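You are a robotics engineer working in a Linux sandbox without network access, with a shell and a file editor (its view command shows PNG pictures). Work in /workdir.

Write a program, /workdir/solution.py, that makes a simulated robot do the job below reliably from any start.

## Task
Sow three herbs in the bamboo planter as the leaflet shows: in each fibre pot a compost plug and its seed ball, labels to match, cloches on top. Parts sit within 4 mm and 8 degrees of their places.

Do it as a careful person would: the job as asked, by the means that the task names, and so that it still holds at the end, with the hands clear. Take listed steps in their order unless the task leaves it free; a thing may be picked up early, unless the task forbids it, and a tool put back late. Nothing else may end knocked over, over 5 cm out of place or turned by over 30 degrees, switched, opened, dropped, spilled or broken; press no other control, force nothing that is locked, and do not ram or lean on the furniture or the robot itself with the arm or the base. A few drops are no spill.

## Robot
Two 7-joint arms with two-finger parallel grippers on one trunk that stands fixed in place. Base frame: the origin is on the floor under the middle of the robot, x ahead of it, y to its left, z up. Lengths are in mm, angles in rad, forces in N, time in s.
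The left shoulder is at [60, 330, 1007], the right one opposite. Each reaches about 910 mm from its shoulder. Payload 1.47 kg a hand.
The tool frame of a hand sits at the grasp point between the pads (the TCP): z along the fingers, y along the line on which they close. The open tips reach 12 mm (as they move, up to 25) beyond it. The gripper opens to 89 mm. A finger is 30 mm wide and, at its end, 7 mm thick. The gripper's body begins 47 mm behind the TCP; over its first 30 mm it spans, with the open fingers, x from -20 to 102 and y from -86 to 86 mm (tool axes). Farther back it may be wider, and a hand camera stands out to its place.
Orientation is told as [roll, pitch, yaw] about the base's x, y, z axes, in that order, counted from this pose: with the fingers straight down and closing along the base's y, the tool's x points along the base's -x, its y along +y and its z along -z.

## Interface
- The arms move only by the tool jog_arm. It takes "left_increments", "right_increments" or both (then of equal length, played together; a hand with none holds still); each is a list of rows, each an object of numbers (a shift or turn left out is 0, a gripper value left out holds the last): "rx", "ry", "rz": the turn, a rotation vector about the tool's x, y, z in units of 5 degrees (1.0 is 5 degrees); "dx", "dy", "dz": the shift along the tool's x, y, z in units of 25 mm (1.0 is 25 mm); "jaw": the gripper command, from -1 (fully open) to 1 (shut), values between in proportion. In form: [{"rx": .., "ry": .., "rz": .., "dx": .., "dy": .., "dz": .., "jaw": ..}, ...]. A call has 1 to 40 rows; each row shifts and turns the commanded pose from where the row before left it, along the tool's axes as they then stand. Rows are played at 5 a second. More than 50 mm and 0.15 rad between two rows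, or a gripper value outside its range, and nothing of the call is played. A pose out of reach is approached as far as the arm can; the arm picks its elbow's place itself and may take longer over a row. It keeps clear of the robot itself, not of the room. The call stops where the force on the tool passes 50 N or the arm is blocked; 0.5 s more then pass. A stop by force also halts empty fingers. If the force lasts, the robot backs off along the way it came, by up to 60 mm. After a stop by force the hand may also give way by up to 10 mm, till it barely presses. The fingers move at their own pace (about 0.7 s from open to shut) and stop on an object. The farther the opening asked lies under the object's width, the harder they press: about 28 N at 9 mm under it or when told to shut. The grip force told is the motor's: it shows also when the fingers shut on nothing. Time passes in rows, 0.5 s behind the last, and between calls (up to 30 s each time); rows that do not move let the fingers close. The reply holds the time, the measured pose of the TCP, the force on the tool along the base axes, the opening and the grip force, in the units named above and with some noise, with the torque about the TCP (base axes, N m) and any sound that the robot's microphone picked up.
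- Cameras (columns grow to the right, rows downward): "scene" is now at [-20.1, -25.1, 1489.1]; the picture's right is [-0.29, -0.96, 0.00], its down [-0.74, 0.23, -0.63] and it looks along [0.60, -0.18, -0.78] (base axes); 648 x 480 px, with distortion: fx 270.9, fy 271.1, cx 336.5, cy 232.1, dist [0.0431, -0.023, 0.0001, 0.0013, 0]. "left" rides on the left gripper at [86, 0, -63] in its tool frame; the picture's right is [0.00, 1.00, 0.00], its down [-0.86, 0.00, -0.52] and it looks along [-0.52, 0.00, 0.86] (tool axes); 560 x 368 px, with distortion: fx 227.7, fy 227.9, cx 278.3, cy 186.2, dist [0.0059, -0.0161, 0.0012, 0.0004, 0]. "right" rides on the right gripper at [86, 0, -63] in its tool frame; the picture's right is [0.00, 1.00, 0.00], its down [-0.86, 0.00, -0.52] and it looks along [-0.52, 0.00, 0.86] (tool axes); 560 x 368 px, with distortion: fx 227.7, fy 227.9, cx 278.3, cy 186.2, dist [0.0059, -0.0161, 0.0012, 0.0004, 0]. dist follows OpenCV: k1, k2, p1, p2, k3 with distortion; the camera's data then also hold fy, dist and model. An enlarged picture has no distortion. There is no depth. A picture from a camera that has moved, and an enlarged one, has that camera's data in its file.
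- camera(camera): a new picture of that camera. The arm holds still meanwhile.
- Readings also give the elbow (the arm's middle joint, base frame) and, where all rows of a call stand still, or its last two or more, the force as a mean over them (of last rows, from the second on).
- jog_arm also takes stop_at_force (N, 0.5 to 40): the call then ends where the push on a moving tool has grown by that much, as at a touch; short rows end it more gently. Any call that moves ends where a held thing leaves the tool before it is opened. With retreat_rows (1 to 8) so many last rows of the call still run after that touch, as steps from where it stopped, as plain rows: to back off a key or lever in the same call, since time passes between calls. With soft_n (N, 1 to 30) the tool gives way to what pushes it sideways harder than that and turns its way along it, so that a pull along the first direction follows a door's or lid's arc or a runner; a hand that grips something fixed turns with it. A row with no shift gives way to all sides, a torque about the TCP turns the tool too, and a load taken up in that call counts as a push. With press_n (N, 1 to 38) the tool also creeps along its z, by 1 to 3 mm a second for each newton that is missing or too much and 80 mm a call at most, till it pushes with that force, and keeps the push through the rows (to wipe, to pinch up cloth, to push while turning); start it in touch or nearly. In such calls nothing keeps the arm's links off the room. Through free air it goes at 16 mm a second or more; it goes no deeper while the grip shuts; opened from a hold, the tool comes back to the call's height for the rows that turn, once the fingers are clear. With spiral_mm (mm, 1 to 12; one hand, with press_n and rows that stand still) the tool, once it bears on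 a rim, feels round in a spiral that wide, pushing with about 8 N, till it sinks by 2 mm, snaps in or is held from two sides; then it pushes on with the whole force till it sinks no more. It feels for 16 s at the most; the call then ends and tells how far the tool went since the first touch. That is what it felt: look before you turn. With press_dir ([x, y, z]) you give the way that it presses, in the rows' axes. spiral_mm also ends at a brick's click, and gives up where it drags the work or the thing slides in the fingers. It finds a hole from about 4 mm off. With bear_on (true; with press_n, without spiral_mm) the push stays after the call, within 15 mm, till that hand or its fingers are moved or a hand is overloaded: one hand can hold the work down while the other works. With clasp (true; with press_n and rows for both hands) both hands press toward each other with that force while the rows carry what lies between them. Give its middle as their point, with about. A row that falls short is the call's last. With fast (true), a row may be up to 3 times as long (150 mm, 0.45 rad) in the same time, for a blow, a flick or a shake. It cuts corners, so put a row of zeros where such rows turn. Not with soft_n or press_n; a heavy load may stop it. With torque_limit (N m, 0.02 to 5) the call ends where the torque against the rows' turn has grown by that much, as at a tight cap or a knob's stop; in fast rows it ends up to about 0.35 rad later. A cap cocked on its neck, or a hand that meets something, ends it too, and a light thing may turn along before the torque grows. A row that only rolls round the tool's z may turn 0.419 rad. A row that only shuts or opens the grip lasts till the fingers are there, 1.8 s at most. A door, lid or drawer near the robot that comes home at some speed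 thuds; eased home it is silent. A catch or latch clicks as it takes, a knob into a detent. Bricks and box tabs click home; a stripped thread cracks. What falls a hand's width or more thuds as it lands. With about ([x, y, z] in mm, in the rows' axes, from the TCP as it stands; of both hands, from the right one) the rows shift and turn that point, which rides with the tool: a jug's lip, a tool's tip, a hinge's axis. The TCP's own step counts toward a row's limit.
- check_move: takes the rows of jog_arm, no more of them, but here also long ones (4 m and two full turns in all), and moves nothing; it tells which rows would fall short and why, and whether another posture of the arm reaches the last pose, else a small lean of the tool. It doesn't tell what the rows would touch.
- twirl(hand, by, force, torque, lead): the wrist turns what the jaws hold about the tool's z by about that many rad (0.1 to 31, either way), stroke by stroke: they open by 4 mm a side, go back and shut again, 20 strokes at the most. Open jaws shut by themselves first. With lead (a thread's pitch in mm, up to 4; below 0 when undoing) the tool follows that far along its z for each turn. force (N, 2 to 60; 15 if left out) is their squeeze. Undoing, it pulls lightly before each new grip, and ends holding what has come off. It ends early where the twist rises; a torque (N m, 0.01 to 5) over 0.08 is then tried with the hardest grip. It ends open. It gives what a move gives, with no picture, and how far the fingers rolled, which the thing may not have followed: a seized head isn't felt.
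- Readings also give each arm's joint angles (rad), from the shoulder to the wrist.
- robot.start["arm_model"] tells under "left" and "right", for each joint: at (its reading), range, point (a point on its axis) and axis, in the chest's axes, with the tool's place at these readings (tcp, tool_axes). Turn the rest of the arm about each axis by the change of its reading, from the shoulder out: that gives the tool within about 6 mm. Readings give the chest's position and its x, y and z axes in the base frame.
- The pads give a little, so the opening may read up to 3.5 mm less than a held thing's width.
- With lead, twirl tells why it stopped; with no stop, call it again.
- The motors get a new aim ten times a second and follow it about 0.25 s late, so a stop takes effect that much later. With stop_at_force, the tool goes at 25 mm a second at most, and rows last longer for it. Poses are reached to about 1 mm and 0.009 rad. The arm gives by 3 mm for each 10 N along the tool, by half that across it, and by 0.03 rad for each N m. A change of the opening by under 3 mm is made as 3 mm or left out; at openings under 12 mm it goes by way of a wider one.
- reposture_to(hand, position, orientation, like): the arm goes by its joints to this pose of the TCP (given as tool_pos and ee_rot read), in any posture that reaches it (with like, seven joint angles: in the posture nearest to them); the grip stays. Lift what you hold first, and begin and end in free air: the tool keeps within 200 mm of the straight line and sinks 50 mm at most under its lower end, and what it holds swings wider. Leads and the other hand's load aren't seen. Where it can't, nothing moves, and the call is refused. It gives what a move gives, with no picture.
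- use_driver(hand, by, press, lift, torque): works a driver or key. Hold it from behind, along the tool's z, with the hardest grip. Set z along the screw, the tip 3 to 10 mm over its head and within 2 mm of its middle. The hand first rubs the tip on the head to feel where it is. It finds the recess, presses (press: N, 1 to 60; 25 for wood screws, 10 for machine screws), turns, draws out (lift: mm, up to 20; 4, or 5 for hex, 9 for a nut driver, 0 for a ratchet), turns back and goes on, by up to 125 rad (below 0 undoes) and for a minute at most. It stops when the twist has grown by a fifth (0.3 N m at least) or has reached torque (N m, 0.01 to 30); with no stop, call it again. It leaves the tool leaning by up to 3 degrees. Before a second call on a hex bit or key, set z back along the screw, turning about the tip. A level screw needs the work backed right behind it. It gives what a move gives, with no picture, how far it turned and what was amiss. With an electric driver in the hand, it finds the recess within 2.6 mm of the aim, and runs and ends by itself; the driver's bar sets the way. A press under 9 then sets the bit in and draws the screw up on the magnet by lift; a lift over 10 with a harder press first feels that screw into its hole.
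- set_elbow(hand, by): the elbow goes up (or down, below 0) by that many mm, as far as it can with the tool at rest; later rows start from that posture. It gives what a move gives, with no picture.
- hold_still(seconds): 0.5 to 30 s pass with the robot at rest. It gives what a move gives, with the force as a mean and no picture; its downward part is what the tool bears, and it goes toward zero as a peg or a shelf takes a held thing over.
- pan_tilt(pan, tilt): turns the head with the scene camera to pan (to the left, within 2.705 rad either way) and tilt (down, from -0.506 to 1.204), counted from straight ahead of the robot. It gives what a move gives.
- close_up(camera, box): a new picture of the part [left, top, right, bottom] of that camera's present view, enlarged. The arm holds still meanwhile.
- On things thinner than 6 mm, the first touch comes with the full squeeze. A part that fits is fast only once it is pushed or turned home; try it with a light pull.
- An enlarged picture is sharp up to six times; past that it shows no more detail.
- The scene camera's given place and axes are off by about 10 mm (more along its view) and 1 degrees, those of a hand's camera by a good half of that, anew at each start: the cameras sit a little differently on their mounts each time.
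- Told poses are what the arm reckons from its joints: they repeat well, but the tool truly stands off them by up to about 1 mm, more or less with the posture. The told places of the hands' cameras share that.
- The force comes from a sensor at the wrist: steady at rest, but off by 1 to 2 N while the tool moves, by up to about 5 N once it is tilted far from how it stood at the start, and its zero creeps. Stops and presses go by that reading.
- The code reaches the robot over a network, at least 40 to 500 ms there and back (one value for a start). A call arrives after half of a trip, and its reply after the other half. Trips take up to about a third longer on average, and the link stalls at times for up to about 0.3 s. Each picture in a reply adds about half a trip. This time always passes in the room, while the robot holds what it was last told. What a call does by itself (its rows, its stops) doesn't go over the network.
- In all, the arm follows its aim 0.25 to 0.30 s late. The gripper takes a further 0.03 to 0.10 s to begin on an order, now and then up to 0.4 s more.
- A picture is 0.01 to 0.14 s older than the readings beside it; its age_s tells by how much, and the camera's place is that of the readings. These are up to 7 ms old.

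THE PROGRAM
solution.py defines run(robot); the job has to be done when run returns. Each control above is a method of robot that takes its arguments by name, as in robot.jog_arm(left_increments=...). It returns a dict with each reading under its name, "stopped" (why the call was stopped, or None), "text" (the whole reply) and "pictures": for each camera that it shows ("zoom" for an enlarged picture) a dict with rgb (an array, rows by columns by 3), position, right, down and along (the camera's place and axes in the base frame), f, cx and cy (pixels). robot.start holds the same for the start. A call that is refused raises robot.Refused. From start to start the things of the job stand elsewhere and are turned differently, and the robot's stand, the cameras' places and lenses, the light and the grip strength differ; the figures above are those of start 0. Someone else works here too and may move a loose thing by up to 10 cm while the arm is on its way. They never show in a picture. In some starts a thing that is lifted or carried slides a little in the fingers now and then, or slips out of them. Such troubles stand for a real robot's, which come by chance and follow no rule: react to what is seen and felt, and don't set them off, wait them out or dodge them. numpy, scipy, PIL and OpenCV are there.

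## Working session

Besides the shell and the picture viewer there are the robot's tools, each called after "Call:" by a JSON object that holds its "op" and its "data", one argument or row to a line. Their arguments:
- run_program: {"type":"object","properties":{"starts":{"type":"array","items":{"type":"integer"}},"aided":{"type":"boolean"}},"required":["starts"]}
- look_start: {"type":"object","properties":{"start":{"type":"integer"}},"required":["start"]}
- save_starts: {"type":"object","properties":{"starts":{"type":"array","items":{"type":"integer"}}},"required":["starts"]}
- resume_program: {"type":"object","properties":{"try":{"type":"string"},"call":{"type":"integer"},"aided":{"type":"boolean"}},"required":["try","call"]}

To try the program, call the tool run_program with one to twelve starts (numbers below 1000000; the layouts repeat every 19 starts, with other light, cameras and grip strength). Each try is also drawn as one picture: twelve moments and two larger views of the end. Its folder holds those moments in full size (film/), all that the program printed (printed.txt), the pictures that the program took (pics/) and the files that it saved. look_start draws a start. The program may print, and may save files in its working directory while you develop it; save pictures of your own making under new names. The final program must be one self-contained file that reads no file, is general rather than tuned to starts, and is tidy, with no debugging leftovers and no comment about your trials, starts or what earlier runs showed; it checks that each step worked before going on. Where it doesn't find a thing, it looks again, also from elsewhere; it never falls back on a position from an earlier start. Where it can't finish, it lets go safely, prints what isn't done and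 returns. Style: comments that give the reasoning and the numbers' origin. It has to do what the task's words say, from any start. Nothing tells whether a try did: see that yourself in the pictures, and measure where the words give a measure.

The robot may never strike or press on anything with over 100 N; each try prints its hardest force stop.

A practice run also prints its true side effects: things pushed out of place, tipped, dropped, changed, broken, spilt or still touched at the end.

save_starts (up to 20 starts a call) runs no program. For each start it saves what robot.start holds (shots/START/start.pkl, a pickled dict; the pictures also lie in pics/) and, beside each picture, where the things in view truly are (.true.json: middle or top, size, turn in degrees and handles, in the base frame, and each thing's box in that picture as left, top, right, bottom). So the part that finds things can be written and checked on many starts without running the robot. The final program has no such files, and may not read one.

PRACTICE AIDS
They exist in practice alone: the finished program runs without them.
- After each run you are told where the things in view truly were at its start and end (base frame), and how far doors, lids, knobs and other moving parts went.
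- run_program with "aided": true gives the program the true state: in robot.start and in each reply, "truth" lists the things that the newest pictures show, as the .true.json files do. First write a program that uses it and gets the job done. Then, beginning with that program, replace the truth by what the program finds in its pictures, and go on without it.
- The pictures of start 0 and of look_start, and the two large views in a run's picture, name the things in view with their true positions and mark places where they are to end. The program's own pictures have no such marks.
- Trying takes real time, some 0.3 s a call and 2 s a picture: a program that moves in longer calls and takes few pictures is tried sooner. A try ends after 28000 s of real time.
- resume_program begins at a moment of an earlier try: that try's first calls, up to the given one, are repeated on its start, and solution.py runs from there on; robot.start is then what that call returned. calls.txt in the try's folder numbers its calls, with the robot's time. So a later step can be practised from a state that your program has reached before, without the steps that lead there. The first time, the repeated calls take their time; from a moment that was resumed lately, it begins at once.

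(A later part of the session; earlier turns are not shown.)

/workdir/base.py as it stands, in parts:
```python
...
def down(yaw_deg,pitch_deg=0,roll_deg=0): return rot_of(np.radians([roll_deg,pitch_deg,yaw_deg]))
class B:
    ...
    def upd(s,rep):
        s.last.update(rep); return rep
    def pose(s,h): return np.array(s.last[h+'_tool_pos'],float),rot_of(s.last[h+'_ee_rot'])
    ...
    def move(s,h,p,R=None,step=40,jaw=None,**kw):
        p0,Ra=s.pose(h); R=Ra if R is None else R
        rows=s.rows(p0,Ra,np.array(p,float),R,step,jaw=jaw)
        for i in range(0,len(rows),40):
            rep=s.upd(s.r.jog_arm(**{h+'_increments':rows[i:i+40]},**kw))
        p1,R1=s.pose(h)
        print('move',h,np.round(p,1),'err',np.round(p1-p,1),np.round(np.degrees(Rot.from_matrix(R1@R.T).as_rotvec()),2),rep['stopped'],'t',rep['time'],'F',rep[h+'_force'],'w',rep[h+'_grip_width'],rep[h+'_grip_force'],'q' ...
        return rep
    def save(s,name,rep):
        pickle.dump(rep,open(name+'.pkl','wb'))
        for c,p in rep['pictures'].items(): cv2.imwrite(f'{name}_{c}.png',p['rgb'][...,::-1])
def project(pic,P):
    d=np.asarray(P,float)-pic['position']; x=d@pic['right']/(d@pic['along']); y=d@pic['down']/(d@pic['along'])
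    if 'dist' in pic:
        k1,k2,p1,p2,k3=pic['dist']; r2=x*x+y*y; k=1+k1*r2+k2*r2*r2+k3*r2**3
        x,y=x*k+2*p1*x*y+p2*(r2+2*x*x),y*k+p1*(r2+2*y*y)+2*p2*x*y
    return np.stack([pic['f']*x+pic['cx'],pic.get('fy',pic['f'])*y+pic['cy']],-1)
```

Call:
{"op": "run_program", "data": {
  "starts": [0],
  "aided": true
}}

```text
start 0: the program ran to its end; ended at 20 s after 20 calls; force stops 0; side effects: none; picture: runs/003_start0/film.png
truly, at the start (base frame, mm): bamboo planter middle [674.0, -210.0, 757.0], turned -43.0 degrees; fibre pot middle [415.0, -159.0, 769.0], turned -40.0 degrees; compost plug middle [337.0, -95.0, 761.0], turned -16.0 degrees; red seed ball middle [547.0, -326.0, 761.0], turned -36.0 degrees; red basil label middle [666.0, -356.0, 794.0], turned -44.0 degrees; clear cloche middle [720.0, -494.0, 780.0], turned -43.0 degrees; fibre pot middle [475.0, -88.0, 769.0], turned -46.0 degrees; compost plug middle [404.0, -31.0, 761.0], turned -44.0 degrees; yellow seed ball middle [466.0, -267.0, 761.0], turned -36.0 degrees; yellow dill label middle [702.0, -391.0, 794.0], turned -44.0 degrees; clear cloche middle [826.0, -371.0, 780.0], turned -29.0 degrees; fibre pot middle [633.0, 6.0, 769.0], turned -67.0 degrees; compost plug middle [471.0, 27.0, 761.0], turned -17.0 degrees; blue seed ball middle [506.0, -297.0, 761.0], turned -36.0 degrees; blue parsley label middle [630.0, -322.0, 794.0], turned -44.0 degrees; clear cloche middle [847.0, -565.0, 780.0], turned -40.0 degrees
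truly, at the end (base frame, mm): bamboo planter middle [674.0, -210.0, 757.0], turned -43.0 degrees; fibre pot middle [415.0, -159.0, 769.0], turned -40.0 degrees; compost plug middle [337.0, -95.0, 761.0], turned -16.0 degrees; red seed ball middle [547.0, -326.0, 761.0], turned -36.0 degrees; red basil label middle [666.0, -356.0, 794.0], turned -44.0 degrees; clear cloche middle [720.0, -494.0, 780.0], turned -43.0 degrees; fibre pot middle [475.0, -88.0, 769.0], turned -46.0 degrees; compost plug middle [404.0, -31.0, 761.0], turned -44.0 degrees; yellow seed ball middle [466.0, -267.0, 761.0], turned -36.0 degrees; yellow dill label middle [702.0, -391.0, 794.0], turned -44.0 degrees; clear cloche middle [826.0, -371.0, 780.0], turned -29.0 degrees; fibre pot middle [633.0, 6.0, 769.0], turned -67.0 degrees; compost plug middle [471.0, 27.0, 761.0], turned -17.0 degrees; blue seed ball middle [506.0, -297.0, 761.0], turned -36.0 degrees; blue parsley label middle [630.0, -322.0, 794.0], turned -44.0 degrees; clear cloche middle [847.0, -565.0, 780.0], turned -40.0 degrees
_tool_pos: [428.3, -505.4, 1017.9]
right_ee_rot: [0.0, 0.002, 0.002]
right_force: [0.3, 0.0, -0.1]
right_torque: [-0.01, 0.05, -0.01]
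right_grip_width: 88.8
right_grip_force: 0.1
right_joint angles: [-1.349, -0.347, 0.792, 2.131, 0.257, 1.271, 2.475]
right_elbow: [82.0, -257.9, 1294.8]
left joints allow a turn about the tool's z of: [0.0, -6.283]
chest position: [-0.0, -0.3, 1007.0]
chest axes: [[1.0, 0.0001, 0.0], [-0.0001, 1.0, 0.0002], [0.0, -0.0002, 1.0]]
head pan, tilt: [-0.297, 0.888]
move right [ 400 -560 1100] err [ 0.3  0.3 -0.3] [0. 0. 0.] None t 4.7 F [-0.2, 0.1, 0.3] w 88.8 0.1 q [-1.393, -0.298, 0.67, 1.892, 0.183, 1.489, 2.381] []
taken
3.83 times; it has an f, cx and cy of its own {'position': array([ -20.1,  -25.1, 1489.1]), 'right': array([-0.2925, -0.9563,  0.    ]), 'down': array([-0.7424,  0.2271, -0.6303]), 'along': array([ 0.6028, -0.1844, -0.7763]), 'f': 1038.6, 'cx': 508.1, 'cy': 465.1, 'age_s': 0.021} (481, 648, 3)
6.01 times; it has an f, cx and cy of its own {'position': array([ -20.1,  -25.1, 1489.1]), 'right': array([-0.2925, -0.9563,  0.    ]), 'down': array([-0.7424,  0.2271, -0.6303]), 'along': array([ 0.6027, -0.1844, -0.7763]), 'f': 1628.6, 'cx': 291.4, 'cy': 414.8, 'age_s': 0.047} (481, 648, 3)
6.01 times; it has an f, cx and cy of its own {'position': array([ -20.1,  -25.1, 1489.1]), 'right': array([-0.2925, -0.9563,  0.    ]), 'down': array([-0.7424,  0.2271, -0.6303]), 'along': array([ 0.6027, -0.1844, -0.7763]), 'f': 1628.6, 'cx': 518.5, 'cy': 19.5, 'age_s': 0.019} (481, 648, 3)
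6.04 times; it has an f, cx and cy of its own {'position': array([ -20.1,  -25.1, 1489.1]), 'right': array([-0.2925, -0.9563,  0.    ]), 'down': array([-0.7424,  0.2271, -0.6303]), 'along': array([ 0.6028, -0.1844, -0.7763]), 'f': 1635.2, 'cx': 75.2, 'cy': 601.1, 'age_s': 0.025} (481, 648, 3)
move right [ 520 -330 1030] err [-0.2 -0.6  0.6] [-0.22  0.22 -0.02] None t 9.9 F [-0.2, 0.2, -0.5] w 88.8 0.1 q [-0.981, -0.358, 0.733, 2.204, 0.702, 1.079, 1.799] []
move right [ 640 -240  960] err [0.1 0.3 0.9] [ 0.01 -0.12  0.13] None t 12.6 F [-0.3, 0.6, -0.1] w 88.8 0.0 q [-0.848, 0.204, 0.955, 2.14, 0.925, 0.424, 1.625] []
move right [ 650 -230  900] err [ 0.6  0.  -0.4] [0.41 0.   0.04] None t 17.0 F [-0.2, 0.2, 0.2] w 88.8 0.0 q [-0.185, 0.531, 0.442, 1.569, -0.237, 1.094, 2.67] []
move right [ 560 -320  930] err [-0.4  1.2 -0.4] [-0.16 -0.08 -0.08] None t 19.8 F [0.0, 0.2, -0.1] w 88.8 0.0 q [-0.386, 0.147, 0.428, 1.99, -0.075, 1.019, 2.435] []
```

```bash
cd /workdir; ls runs/003_start0 runs/003_start0/*/ ; cat runs/003_start0/calls.txt | cut -c1-200; cut -c1-300 runs/003_start0/printed.txt | head -30; cat > mont.py <<'E'
import sys
from PIL import Image, ImageDraw
def mont(files,out,cols=2,scale=1,label=True):
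    ims=[Image.open(f).convert('RGB') for f in files]
    ims=[i.resize((int(i.width*scale),int(i.height*scale)),Image.LANCZOS) for i in ims]
    w=max(i.width for i in ims);h=max(i.height for i in ims)
    W=Image.new('RGB',(w*cols,h*((len(ims)+cols-1)//cols)))
    for k,i in enumerate(ims):
        if label: ImageDraw.Draw(i).text((2,2),files[k].split('/')[-1],fill=(255,0,255))
        W.paste(i,(w*(k%cols),h*(k//cols)))
    W.save(out)
if __name__=='__main__': mont(sys.argv[4:],sys.argv[1],int(sys.argv[2]),float(sys.argv[3]))
E
cd runs/003_start0; python3 ../../mont.py ../../m0.png 2 1.4 leaf_zoom.png planter_zoom.png pots_zoom.png cloches_zoom.png;  python3 ../../mont.py ../../m1.png 2 1.5 r1_right.png r2_right.png r3_right.png r4_right.png; python3 ../../mont.py ../../m2.png 2 1.5 r2z?_zoom.png
```

```text
runs/003_start0:
calls.txt
cloches.pkl
cloches_zoom.png
film
film.png
leaf.pkl
leaf_zoom.png
pics
planter.pkl
planter_zoom.png
pots.pkl
pots_zoom.png
printed.txt
r1.pkl
r1_right.png
r1z.pkl
r1z_zoom.png
r2.pkl
r2_right.png
r2z0.pkl
r2z0_zoom.png
r2z1.pkl
r2z1_zoom.png
r2z2.pkl
r2z2_zoom.png
r2z3.pkl
r2z3_zoom.png
r3.pkl
r3_right.png
r4.pkl
r4_right.png
scene.pkl
scene_scene.png
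solution.py

runs/003_start0/film/:
00_0s.png
01_0s.png
02_5s.png
03_5s.png
04_5s.png
05_10s.png
06_10s.png
07_17s.png
08_17s.png
09_17s.png
10_20s.png
11_20s.png

runs/003_start0/pics/:
000_left.json
000_left.png
000_right.json
000_right.png
000_scene.json
000_scene.png
003_scene.json
003_scene.png
004_zoom.json
004_zoom.png
005_zoom.json
005_zoom.png
006_zoom.json
006_zoom.png
007_zoom.json
007_zoom.png
009_right.json
009_right.png
011_zoom.json
011_zoom.png
013_right.json
013_right.png
014_zoom.json
014_zoom.png
015_zoom.json
015_zoom.png
016_zoom.json
016_zoom.png
017_zoom.json
017_zoom.png
020_right.json
020_right.png
022_right.json
022_right.png
1 2.5 s jog_arm
2 4.7 s jog_arm
3 5.1 s camera
4 5.5 s close_up
5 5.9 s close_up
6 6.4 s close_up
7 6.8 s close_up
8 9.9 s jog_arm
9 10.2 s camera
10 10.6 s close_up
11 12.6 s jog_arm
12 12.9 s camera
13 13.3 s close_up
14 13.7 s close_up
15 14.1 s close_up
16 14.5 s close_up
17 17.0 s jog_arm
18 17.3 s camera
19 19.8 s jog_arm
20 20.1 s camera
[{'name': 'bamboo planter', 'centre': [674.0, -210.0, 757.0], 'size': [276.0, 116.0, 34.0], 'yaw': -43.0, 'tilt': 0, 'foot_top_z': [740.0, 774.0]}, {'name': 'fibre pot', 'centre': [415.0, -159.0, 769.0], 'size': [62.0, 62.0, 58.0], 'yaw': -40.0, 'tilt': 0, 'foot_top_z': [740.0, 798.0]}, {'name': 'co
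move left [ 400  330 1100] err [ 0.  -1.   0.1] [-0.17 -0.11 -0.11] None t 2.5 F [0.1, -0.7, 0.0] w 88.8 0.1 q [0.229, -0.469, -0.171, 2.1, -0.073, 1.504, -3.061] []
time: 2.5
left_tool_pos: [400.0, 329.0, 1100.1]
left_ee_rot: [-0.003, -0.002, -0.002]
left_force: [0.1, -0.7, 0.0]
left_torque: [0.08, 0.02, 0.0]
left_grip_width: 88.8
left_grip_force: 0.1
left_joint angles: [0.229, -0.469, -0.171, 2.1, -0.073, 1.504, -3.061]
left_elbow: [-22.0, 357.9, 1292.1]
right_tool_pos: [428.3, -505.4, 1017.9]
right_ee_rot: [0.0, 0.002, 0.002]
right_force: [0.3, 0.0, -0.1]
right_torque: [-0.01, 0.05, -0.01]
right_grip_width: 88.8
right_grip_force: 0.1
right_joint angles: [-1.349, -0.347, 0.792, 2.131, 0.257, 1.271, 2.475]
right_elbow: [82.0, -257.9, 1294.8]
left joints allow a turn about the tool's z of: [0.0, -6.283]
chest position: [-0.0, -0.3, 1007.0]
chest axes: [[1.0, 0.0001, 0.0], [-0.0001, 1.0, 0.0002], [0.0, -0.0002, 1.0]]
head pan, tilt: [-0.297, 0.888]
move right [ 400 -560 1100] err [ 0.3  0.3 -0.3] [0. 0. 0.] None t 4.7 F [-0.2, 0.1, 0.3] w 88.8 0.1 q [-1.393, -0.298, 0.67, 1.892, 0.183, 1.489, 2.381] []
taken
3.83 times; it has an f, cx and cy of its own {'position': array([ -20.1,  -25.1, 1489.1]), 'right': array([-0.2925, -0.9563,  0.    ]), 'down': array([-0.7424,  0.2271, -0.6303]), 'along': array([ 0.6028, -0.1844, -0.7763]), 'f': 1038.6, 'cx': 508.1, 'cy': 465.1, 'age_s': 0.021} (481, 648, 3)
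6.01 times; it has an f, cx and cy of its own {'position': array([ -20.1,  -25.1, 1489.1]), 'right': array([-0.2925, -0.9563,  0.    ]), 'down': array([-0.7424,  0.2271, -0.6303]), 'along': array([ 0.6027, -0.1844, -0.7763]), 'f': 1628.6, 'cx': 291.4, 'cy': 414.8, 'age_s': 0.047} (481, 648, 3)
6.01 times; it has an f, cx and cy of its own {'position': array([ -20.1,  -25.1, 1489.1]), 'right': array([-0.2925, -0.9563,  0.    ]), 'down': array([-0.7424,  0.2271, -0.6303]), 'along': array([ 0.6027, -0.1844, -0.7763]), 'f': 1628.6, 'cx': 518.5, 'cy': 19.5, 'age_s': 0.019} (481, 648, 3)
6.04 times; it has an f, cx and cy of its own {'position': array([ -20.1,  -25.1, 1489.1]), 'right': array([-0.2925, -0.9563,  0.    ]), 'down': array([-0.7424,  0.2271, -0.6303]), 'along': array([ 0.6028, -0.1844, -0.7763]), 'f': 1635.2, 'cx': 75.2, 'cy': 601.1, 'age_s': 0.025} (481, 648, 3)
move right [ 520 -330 1030] err [-0.2 -0.6  0.6] [-0.22  0.22 -0.02] None t 9.9 F [-0.2, 0.2, -0.5] w 88.8 0.1 q [-0.981, -0.358, 0.733, 2.204, 0.702, 1.079, 1.799] []
```

View /workdir/m0.png

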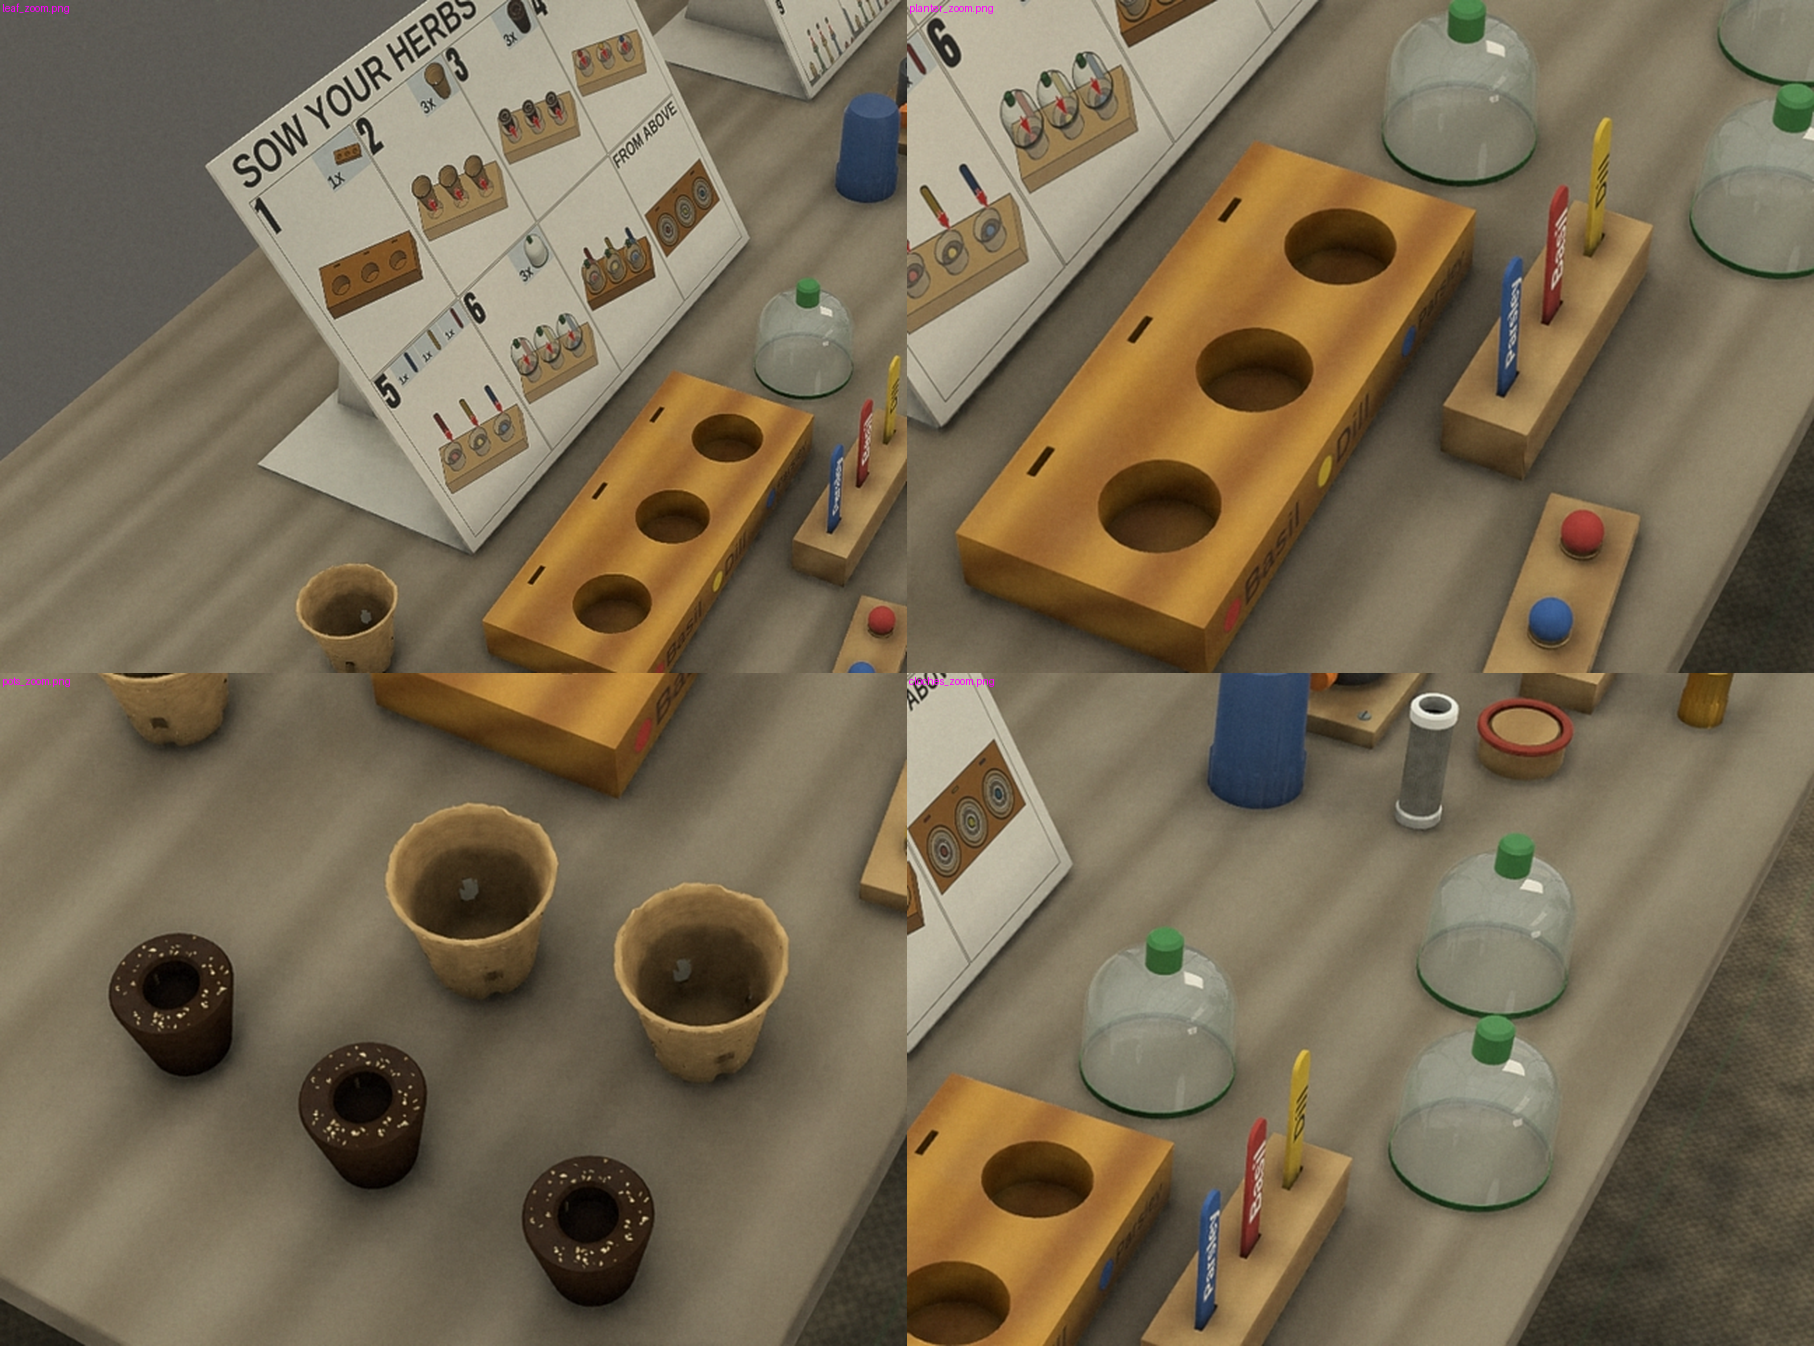

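View /workdir/m1.png

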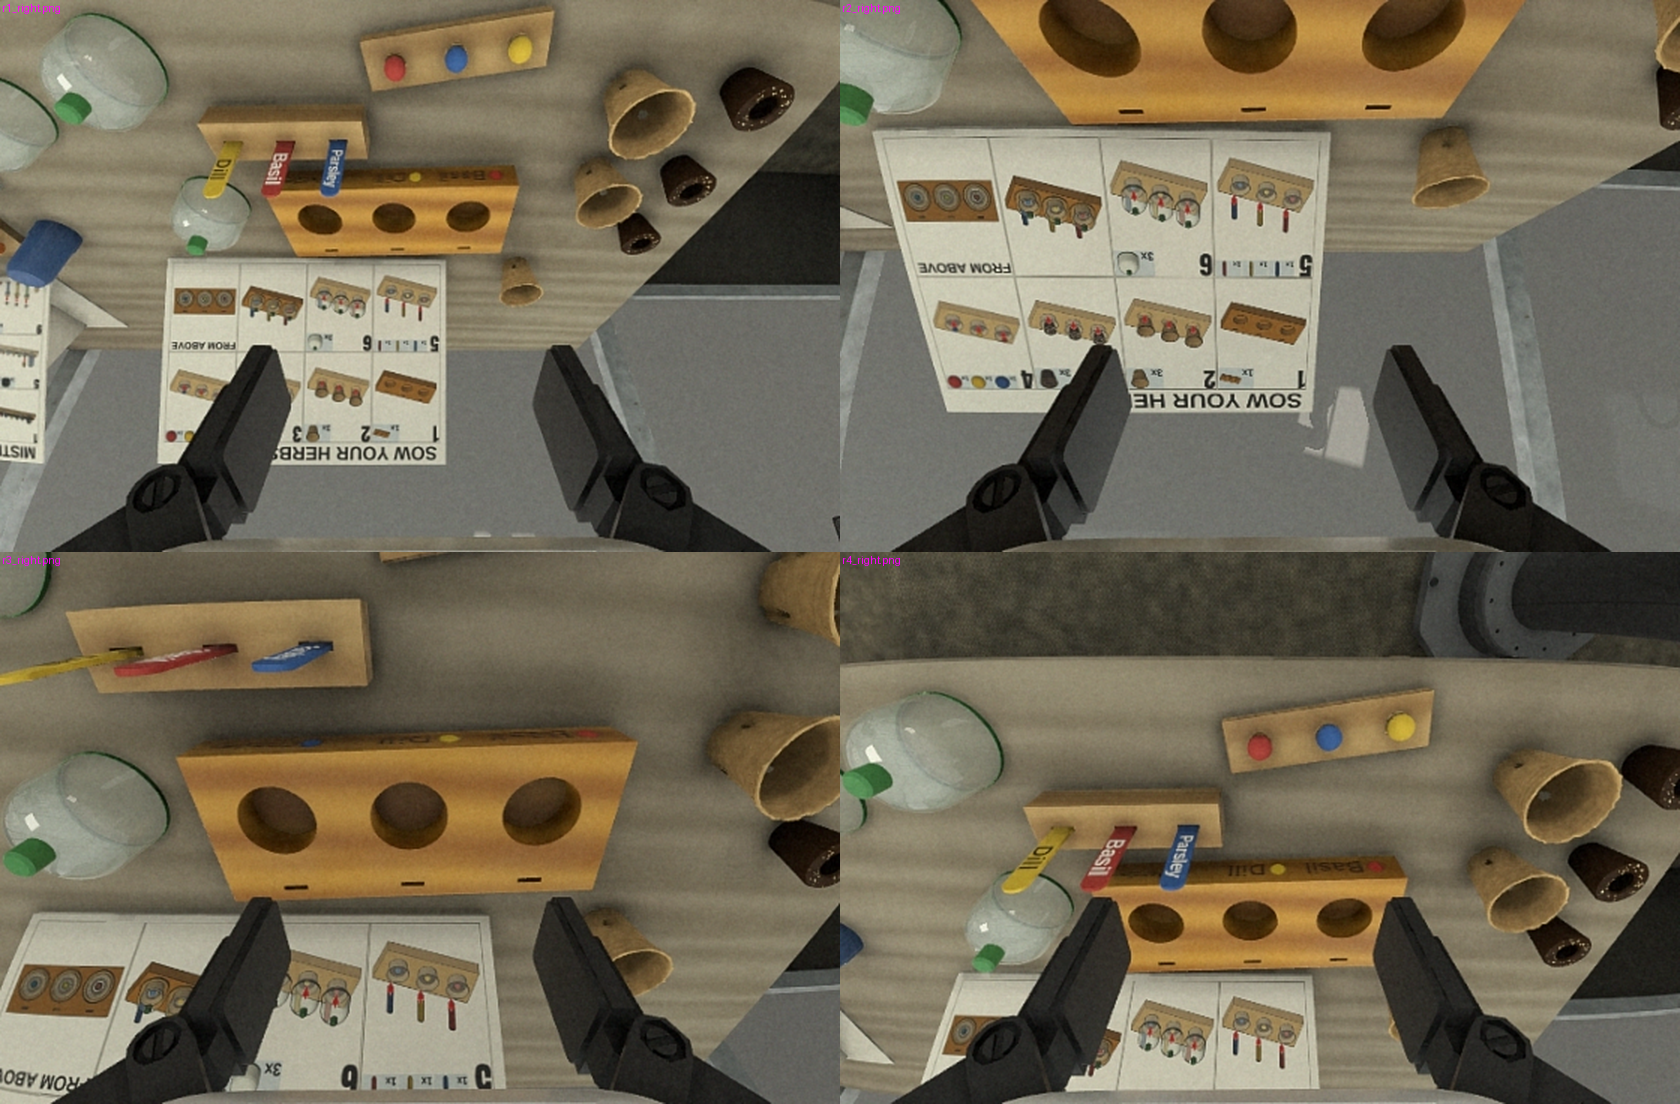

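View /workdir/m2.png

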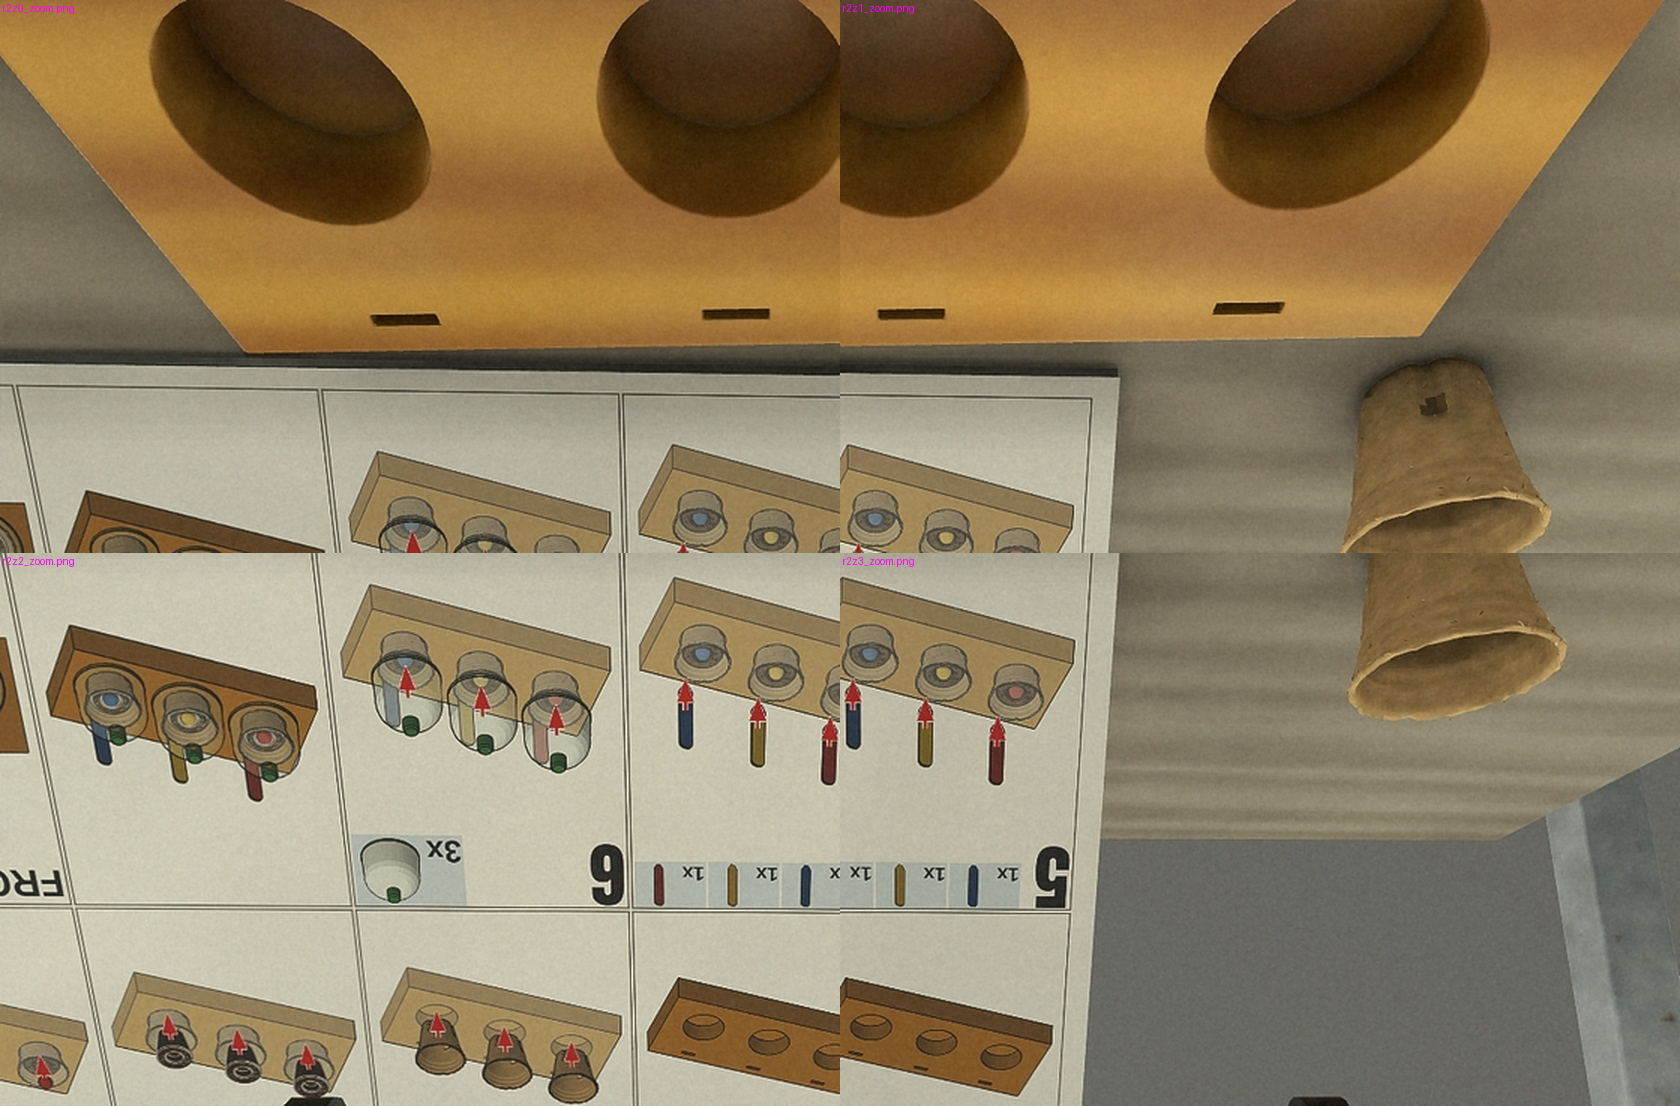

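```bash
cd /workdir; cat > meas.py <<'E'
from base import *
import sys
d=pickle.load(open('runs/003_start0/planter.pkl','rb')); pic=d['pictures']['zoom']
print(d.keys())
# corners from the montage (scale 1.4, offset 907)
uv=(np.array([[957,533],[1207,628],[1476,211],[1256,140]])-[907,0])/1.4
obj=np.array([[-138,58],[-138,-58],[138,-58],[138,58]],float)
s=4
H=cv2.getPerspectiveTransform(np.float32(uv),np.float32(np.c_[(obj[:,0]+160)*s,(80-obj[:,1])*s]))
im=cv2.warpPerspective(pic['rgb'],H,(320*s,160*s),flags=cv2.INTER_CUBIC)
g=im[...,0].astype(float)
m=(cv2.GaussianBlur(g,(0,0),1.5)<110).astype(np.uint8)
n,lab,st,cen=cv2.connectedComponentsWithStats(m)
for i in range(1,n):
    if st[i,4]>100: print(np.round([cen[i,0]/s-160,80-cen[i,1]/s],1),st[i,2:4]/s)
cv2.imwrite('m0.png',im[...,::-1])
# leaflet corners
def ray(pic,uv):
    v=pic['along']+pic['right']*(uv[0]-pic['cx'])/pic['f']+pic['down']*(uv[1]-pic['cy'])/pic['f']; return v
def onz(pic,uv,z):
    v=ray(pic,uv); return pic['position']+v*(z-pic['position'][2])/v[2]
print([onz(pic,u,774).round(1) for u in uv], np.mean([onz(pic,u,774) for u in uv],0))
p2=pickle.load(open('runs/003_start0/r1.pkl','rb'))['pictures']['right']
p3=pickle.load(open('runs/003_start0/r2.pkl','rb'))['pictures']['right']
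def tri(obs):
    A=np.zeros((3,3));b=np.zeros(3)
    for p,u in obs:
        v=ray(p,u);v/=np.linalg.norm(v);M=np.eye(3)-np.outer(v,v);A+=M;b+=M@p['position']
    return np.linalg.solve(A,b)
a=np.radians(-43);Rp=np.array([[np.cos(a),np.sin(a),0],[-np.sin(a),np.cos(a),0],[0,0,1]])
for u,v in [((446,259),(1331,131)),((446,464),(1313,413)),((158,464),(947,411)),((167,258),(874,131))]:
    P=tri([(p2,np.array(u)/1.5),(p3,(np.array(v)-[840,0])/1.5)]); print(P.round(),(Rp@(P-[674,-210,740])).round())
E
python3 meas.py
```

```text
dict_keys(['stopped', 'text', '6.01 times; it has an f, cx and cy of its own', 'truth', 'pictures'])
[-153.7   76. ] [18.5 12. ]
[-24.4  -3.7] [320. 160.]
[-88.4  47.1] [17.5  4. ]
[-0.3 47.1] [17.75  4.  ]
[87.9 47.1] [17.75  4.  ]
[140.9  23.3] [ 4.5  12.75]
[-88.8 -10. ] [51.   51.75]
[ -0.4 -10.1] [51.25 51.75]
[ 88.1 -10.3] [51.5 51.5]
[149.5 -29. ] [20.75 67.75]
[158.3 -71.3] [4.  6.5]
[147.5 -77.8] [3.75 4.25]
[array([602.3, -61.7, 774. ]), array([ 524.5, -146.9,  774. ]), array([ 725.1, -331.4,  774. ]), array([ 803.5, -247.5,  774. ])] [ 663.83097453 -196.87225854  774.        ]
[696. -98. 753.] [-60.  97.  13.]
[802.   6. 997.] [-54. 245. 257.]
[1105. -275.  997.] [360. 247. 257.]
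[1055. -380.  711.] [394. 135. -29.]
```

View /workdir/m0.png

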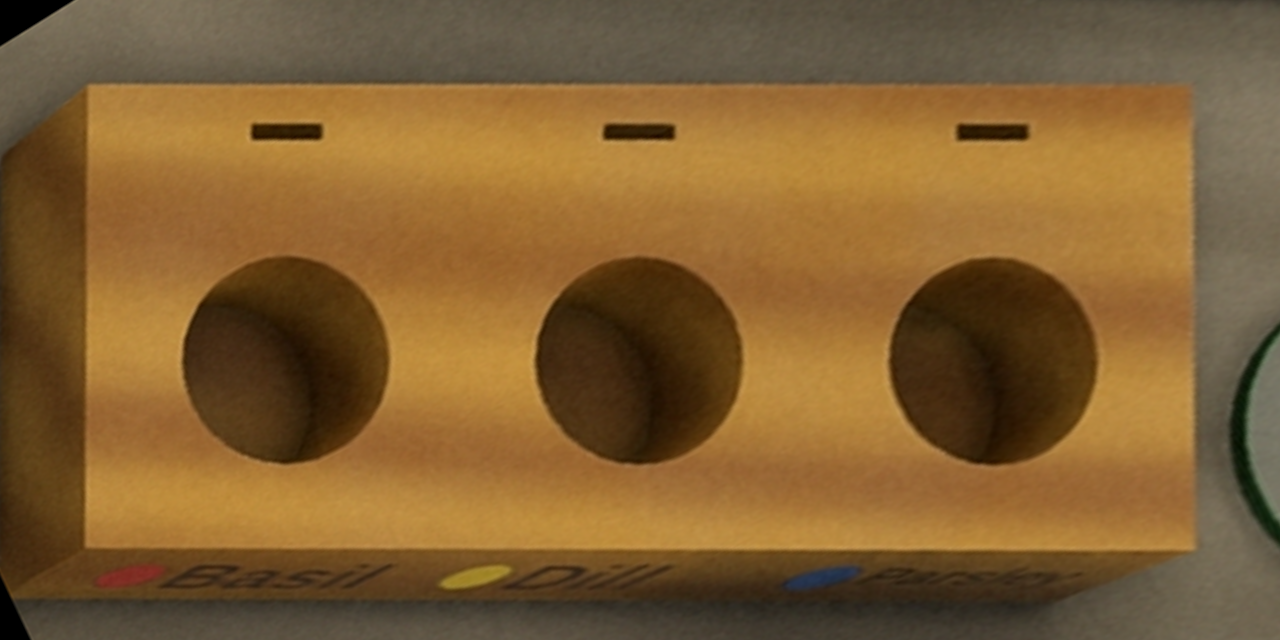

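View /workdir/runs/003_start0/film.png

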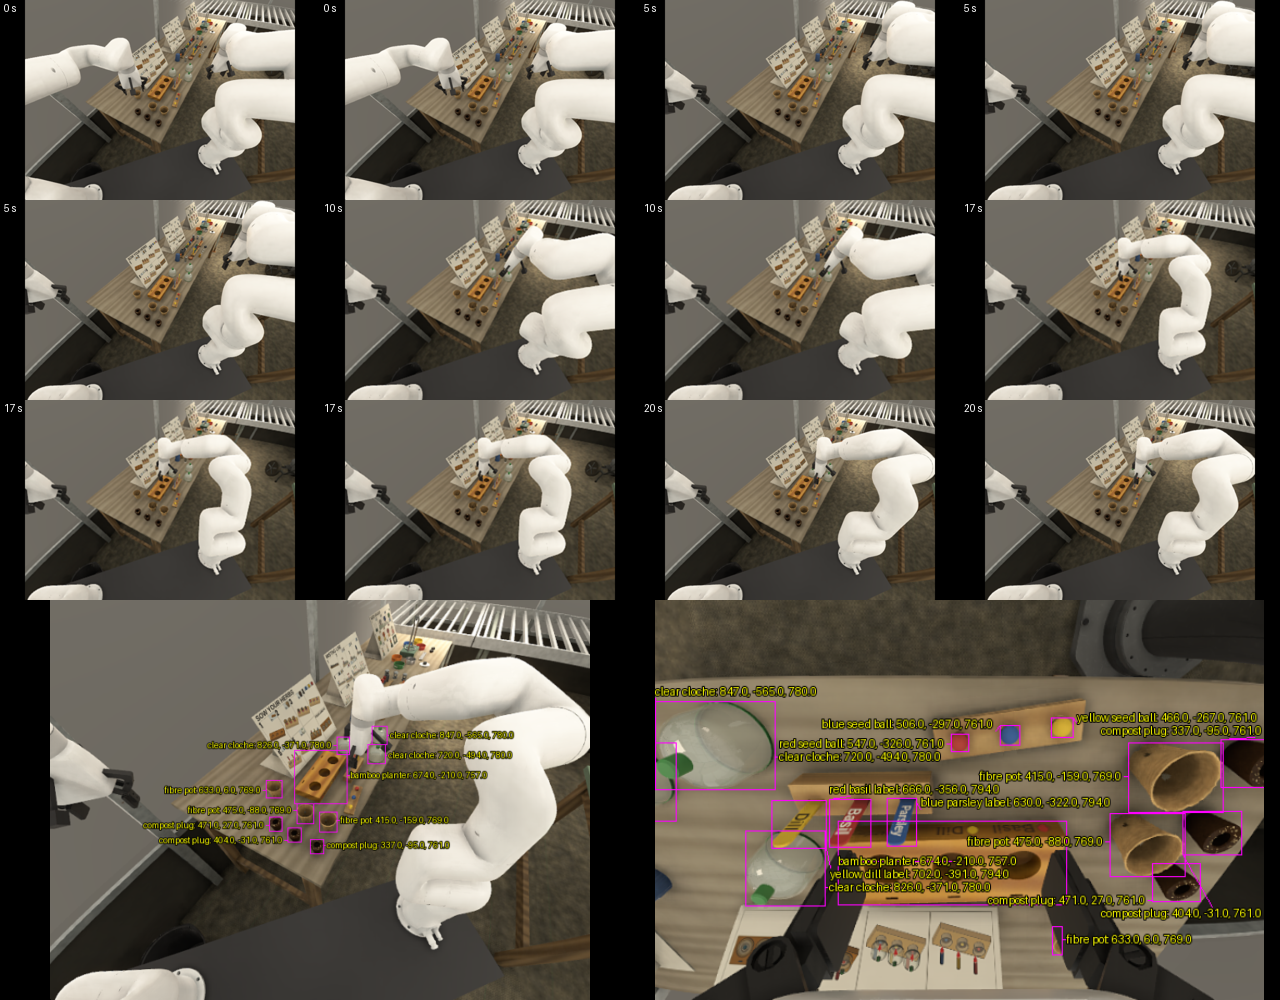

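```bash
cd /workdir; cat >> base.py <<'E'
def jaw_of(w): return float(np.clip(1-2*w/89.0,-1,1))
def tip_of(w): return 12+np.sqrt(55**2-(w/2-9)**2)-42.04
class A(B):
    yaw=0.;pitch=0.
    def go(s,p,yaw=None,pitch=None,step=40,w=None,h='right',quiet=False,**kw):
        p=np.array(p,float); p0,Ra=s.pose(h)
        yaw=s.yaw if yaw is None else yaw; pitch=s.pitch if pitch is None else pitch
        n=max(1,int(np.ceil(max(np.linalg.norm(p-p0)/step,np.hypot(yaw-s.yaw,pitch-s.pitch)/7.))))
        rows=[];pa=p0
        for i in range(1,n+1):
            t=i/n; pb=p0+(p-p0)*t; Rb=down(s.yaw+(yaw-s.yaw)*t,s.pitch+(pitch-s.pitch)*t)
            rows+=s.rows(pa,Ra,pb,Rb,49,0.148,jaw=None if w is None else jaw_of(w)); pa,Ra=pb,Rb
        for i in range(0,len(rows),40):
            rep=s.upd(s.r.jog_arm(**{h+'_increments':rows[i:i+40]},**kw))
        s.yaw,s.pitch=yaw,pitch
        p1,R1=s.pose(h)
        print('go',np.round(p,1),yaw,pitch,'err',np.round(p1-p,1),np.round(np.degrees(Rot.from_matrix(R1@Ra.T).as_rotvec()),1),rep['stopped'],'t',rep['time'],'F',rep[h+'_force'],'w',rep[h+'_grip_width'],rep[h+'_grip_force'],'q',np.round(rep[h+'_joint angles'],1),s.extra(rep))
        return rep
    def extra(s,rep):
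        return [l for l in rep['text'].split('\n') if not l.startswith(('left','right','time','chest','head'))]
    def grip(s,w,h='right'):
        rep=s.upd(s.r.jog_arm(**{h+'_increments':[{'jaw':jaw_of(w)}]}))
        print('grip',w,'->',rep[h+'_grip_width'],rep[h+'_grip_force'],rep[h+'_tool_pos'],'F',rep[h+'_force'],s.extra(rep)); return rep
    def snap(s,name,cam='right',P=None,w=140):
        rep=s.r.camera(camera=cam); 
        rep.update({k:v for k,v in s.last.items() if k.startswith('right_')})
        s.save(name,rep)
        if P is not None:
            pic=rep['pictures'][cam]; H,W=pic['rgb'].shape[:2]
            u,v=project(pic,P); h=w*H/W
            l=int(np.clip(u-w/2,0,W-w)); t=int(np.clip(v-h/2,0,H-h))
            z=s.r.close_up(camera=cam,box=[l,t,l+w,int(t+h)]); z.update({k:v for k,v in s.last.items() if k.startswith('right_')}); s.save(name+'z',z)
        return rep.get('truth')
def show(T,key):
    for t in T or []:
        if key in t['name']: print('   T',t['name'],t['centre'],t['yaw'],t['tilt'],t['foot_top_z'])
E
cat base.py > solution.py; cat >> solution.py <<'E'
def run(robot):
    b=A(robot); T=robot.start['truth']
    b.move('left',[400,330,1100])
    pl=[t for t in T if 'planter' in t['name']][0]; a=np.radians(pl['yaw']); ex=np.array([np.cos(a),np.sin(a)]); ey=np.array([-ex[1],ex[0]]); c=np.array(pl['centre'][:2])
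    well=[c+ex*88*k-10*ey for k in(-1,0,1)]; slot=[c+ex*88*k+47*ey for k in(-1,0,1)]
    get=lambda k:[np.array(t['centre'][:2]) for t in T if k in t['name']]
    b.go([430,-230,1000],60,0)
    # fingertip lengths on the table
    b.go([400,-95,900],135)
    b.go([530,-30,900],135)
    for w in (89,62,18):
        b.grip(w); b.go([530,-30,775]); b.go([530,-30,745],step=5,stop_at_force=3); print(tip_of(w))
        b.go([530,-30,780])
    b.go([530,-30,900])
    for i,p in enumerate(get('pot')):
        b.go([*p,890],135,0,w=78); b.snap(f'potpre{i}',P=[*p,790],w=200)
        z=798-16+tip_of(60)
        b.go([*p,z],step=20,stop_at_force=8); b.grip([58,56,54][i]); b.go([*p,z+75])
        q=well[2-i]; b.go([*q,z+75]); show(b.snap(f'pothold{i}',P=[*q,790],w=280),'pot')
        b.go([*q,z+40]); b.go([*q,z],step=5,stop_at_force=3); b.grip(72); b.go([*q,890]); show(b.snap(f'potin{i}',P=[*q,790],w=200),'pot')
    for i,p in enumerate(get('plug')):
        b.go([*p,890],135,0,w=60); b.go([*p,860]); b.snap(f'plugpre{i}',P=[*p,780],w=200)
        z=783-6+tip_of(44)
        b.go([*p,z],step=20,stop_at_force=8); b.grip([41,40,38][i]); b.go([*p,z+85])
        q=well[2-i]; b.go([*q,z+85]); show(b.snap(f'plughold{i}',P=[*q,810],w=280),'plug')
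        b.go([*q,z+45]); b.go([*q,z+15],step=5,stop_at_force=3); b.go(b.pose('right')[0]+[0,0,1.5]); b.grip(52); b.go([*q,890]); show(b.snap(f'plugin{i}',P=[*q,790],w=200),'plug')
    for i,k in enumerate(['red seed','yellow seed','blue seed']):
        p=get(k)[0]
        b.go([*p,890],135,0,w=34); b.go([*p,850]); b.snap(f'ballpre{i}',P=[*p,760],w=200)
        z=761-4+tip_of(18)
        b.go([*p,z],step=20,stop_at_force=8); b.grip(14); b.go([*p,890])
        q=well[i]; b.go([*q,890]); b.go([*q,860]); show(b.snap(f'ballhold{i}',P=[*q,810],w=200),k)
        b.go([*q,835]); b.go([*q,800],step=5,stop_at_force=3); b.go(b.pose('right')[0]+[0,0,1.5]); b.grip(24); b.go([*q,890]); show(b.snap(f'ballin{i}',P=[*q,790],w=200),k)
    b.snap('end','scene',[*c,780],108)
E
```

```text
(no output)
```

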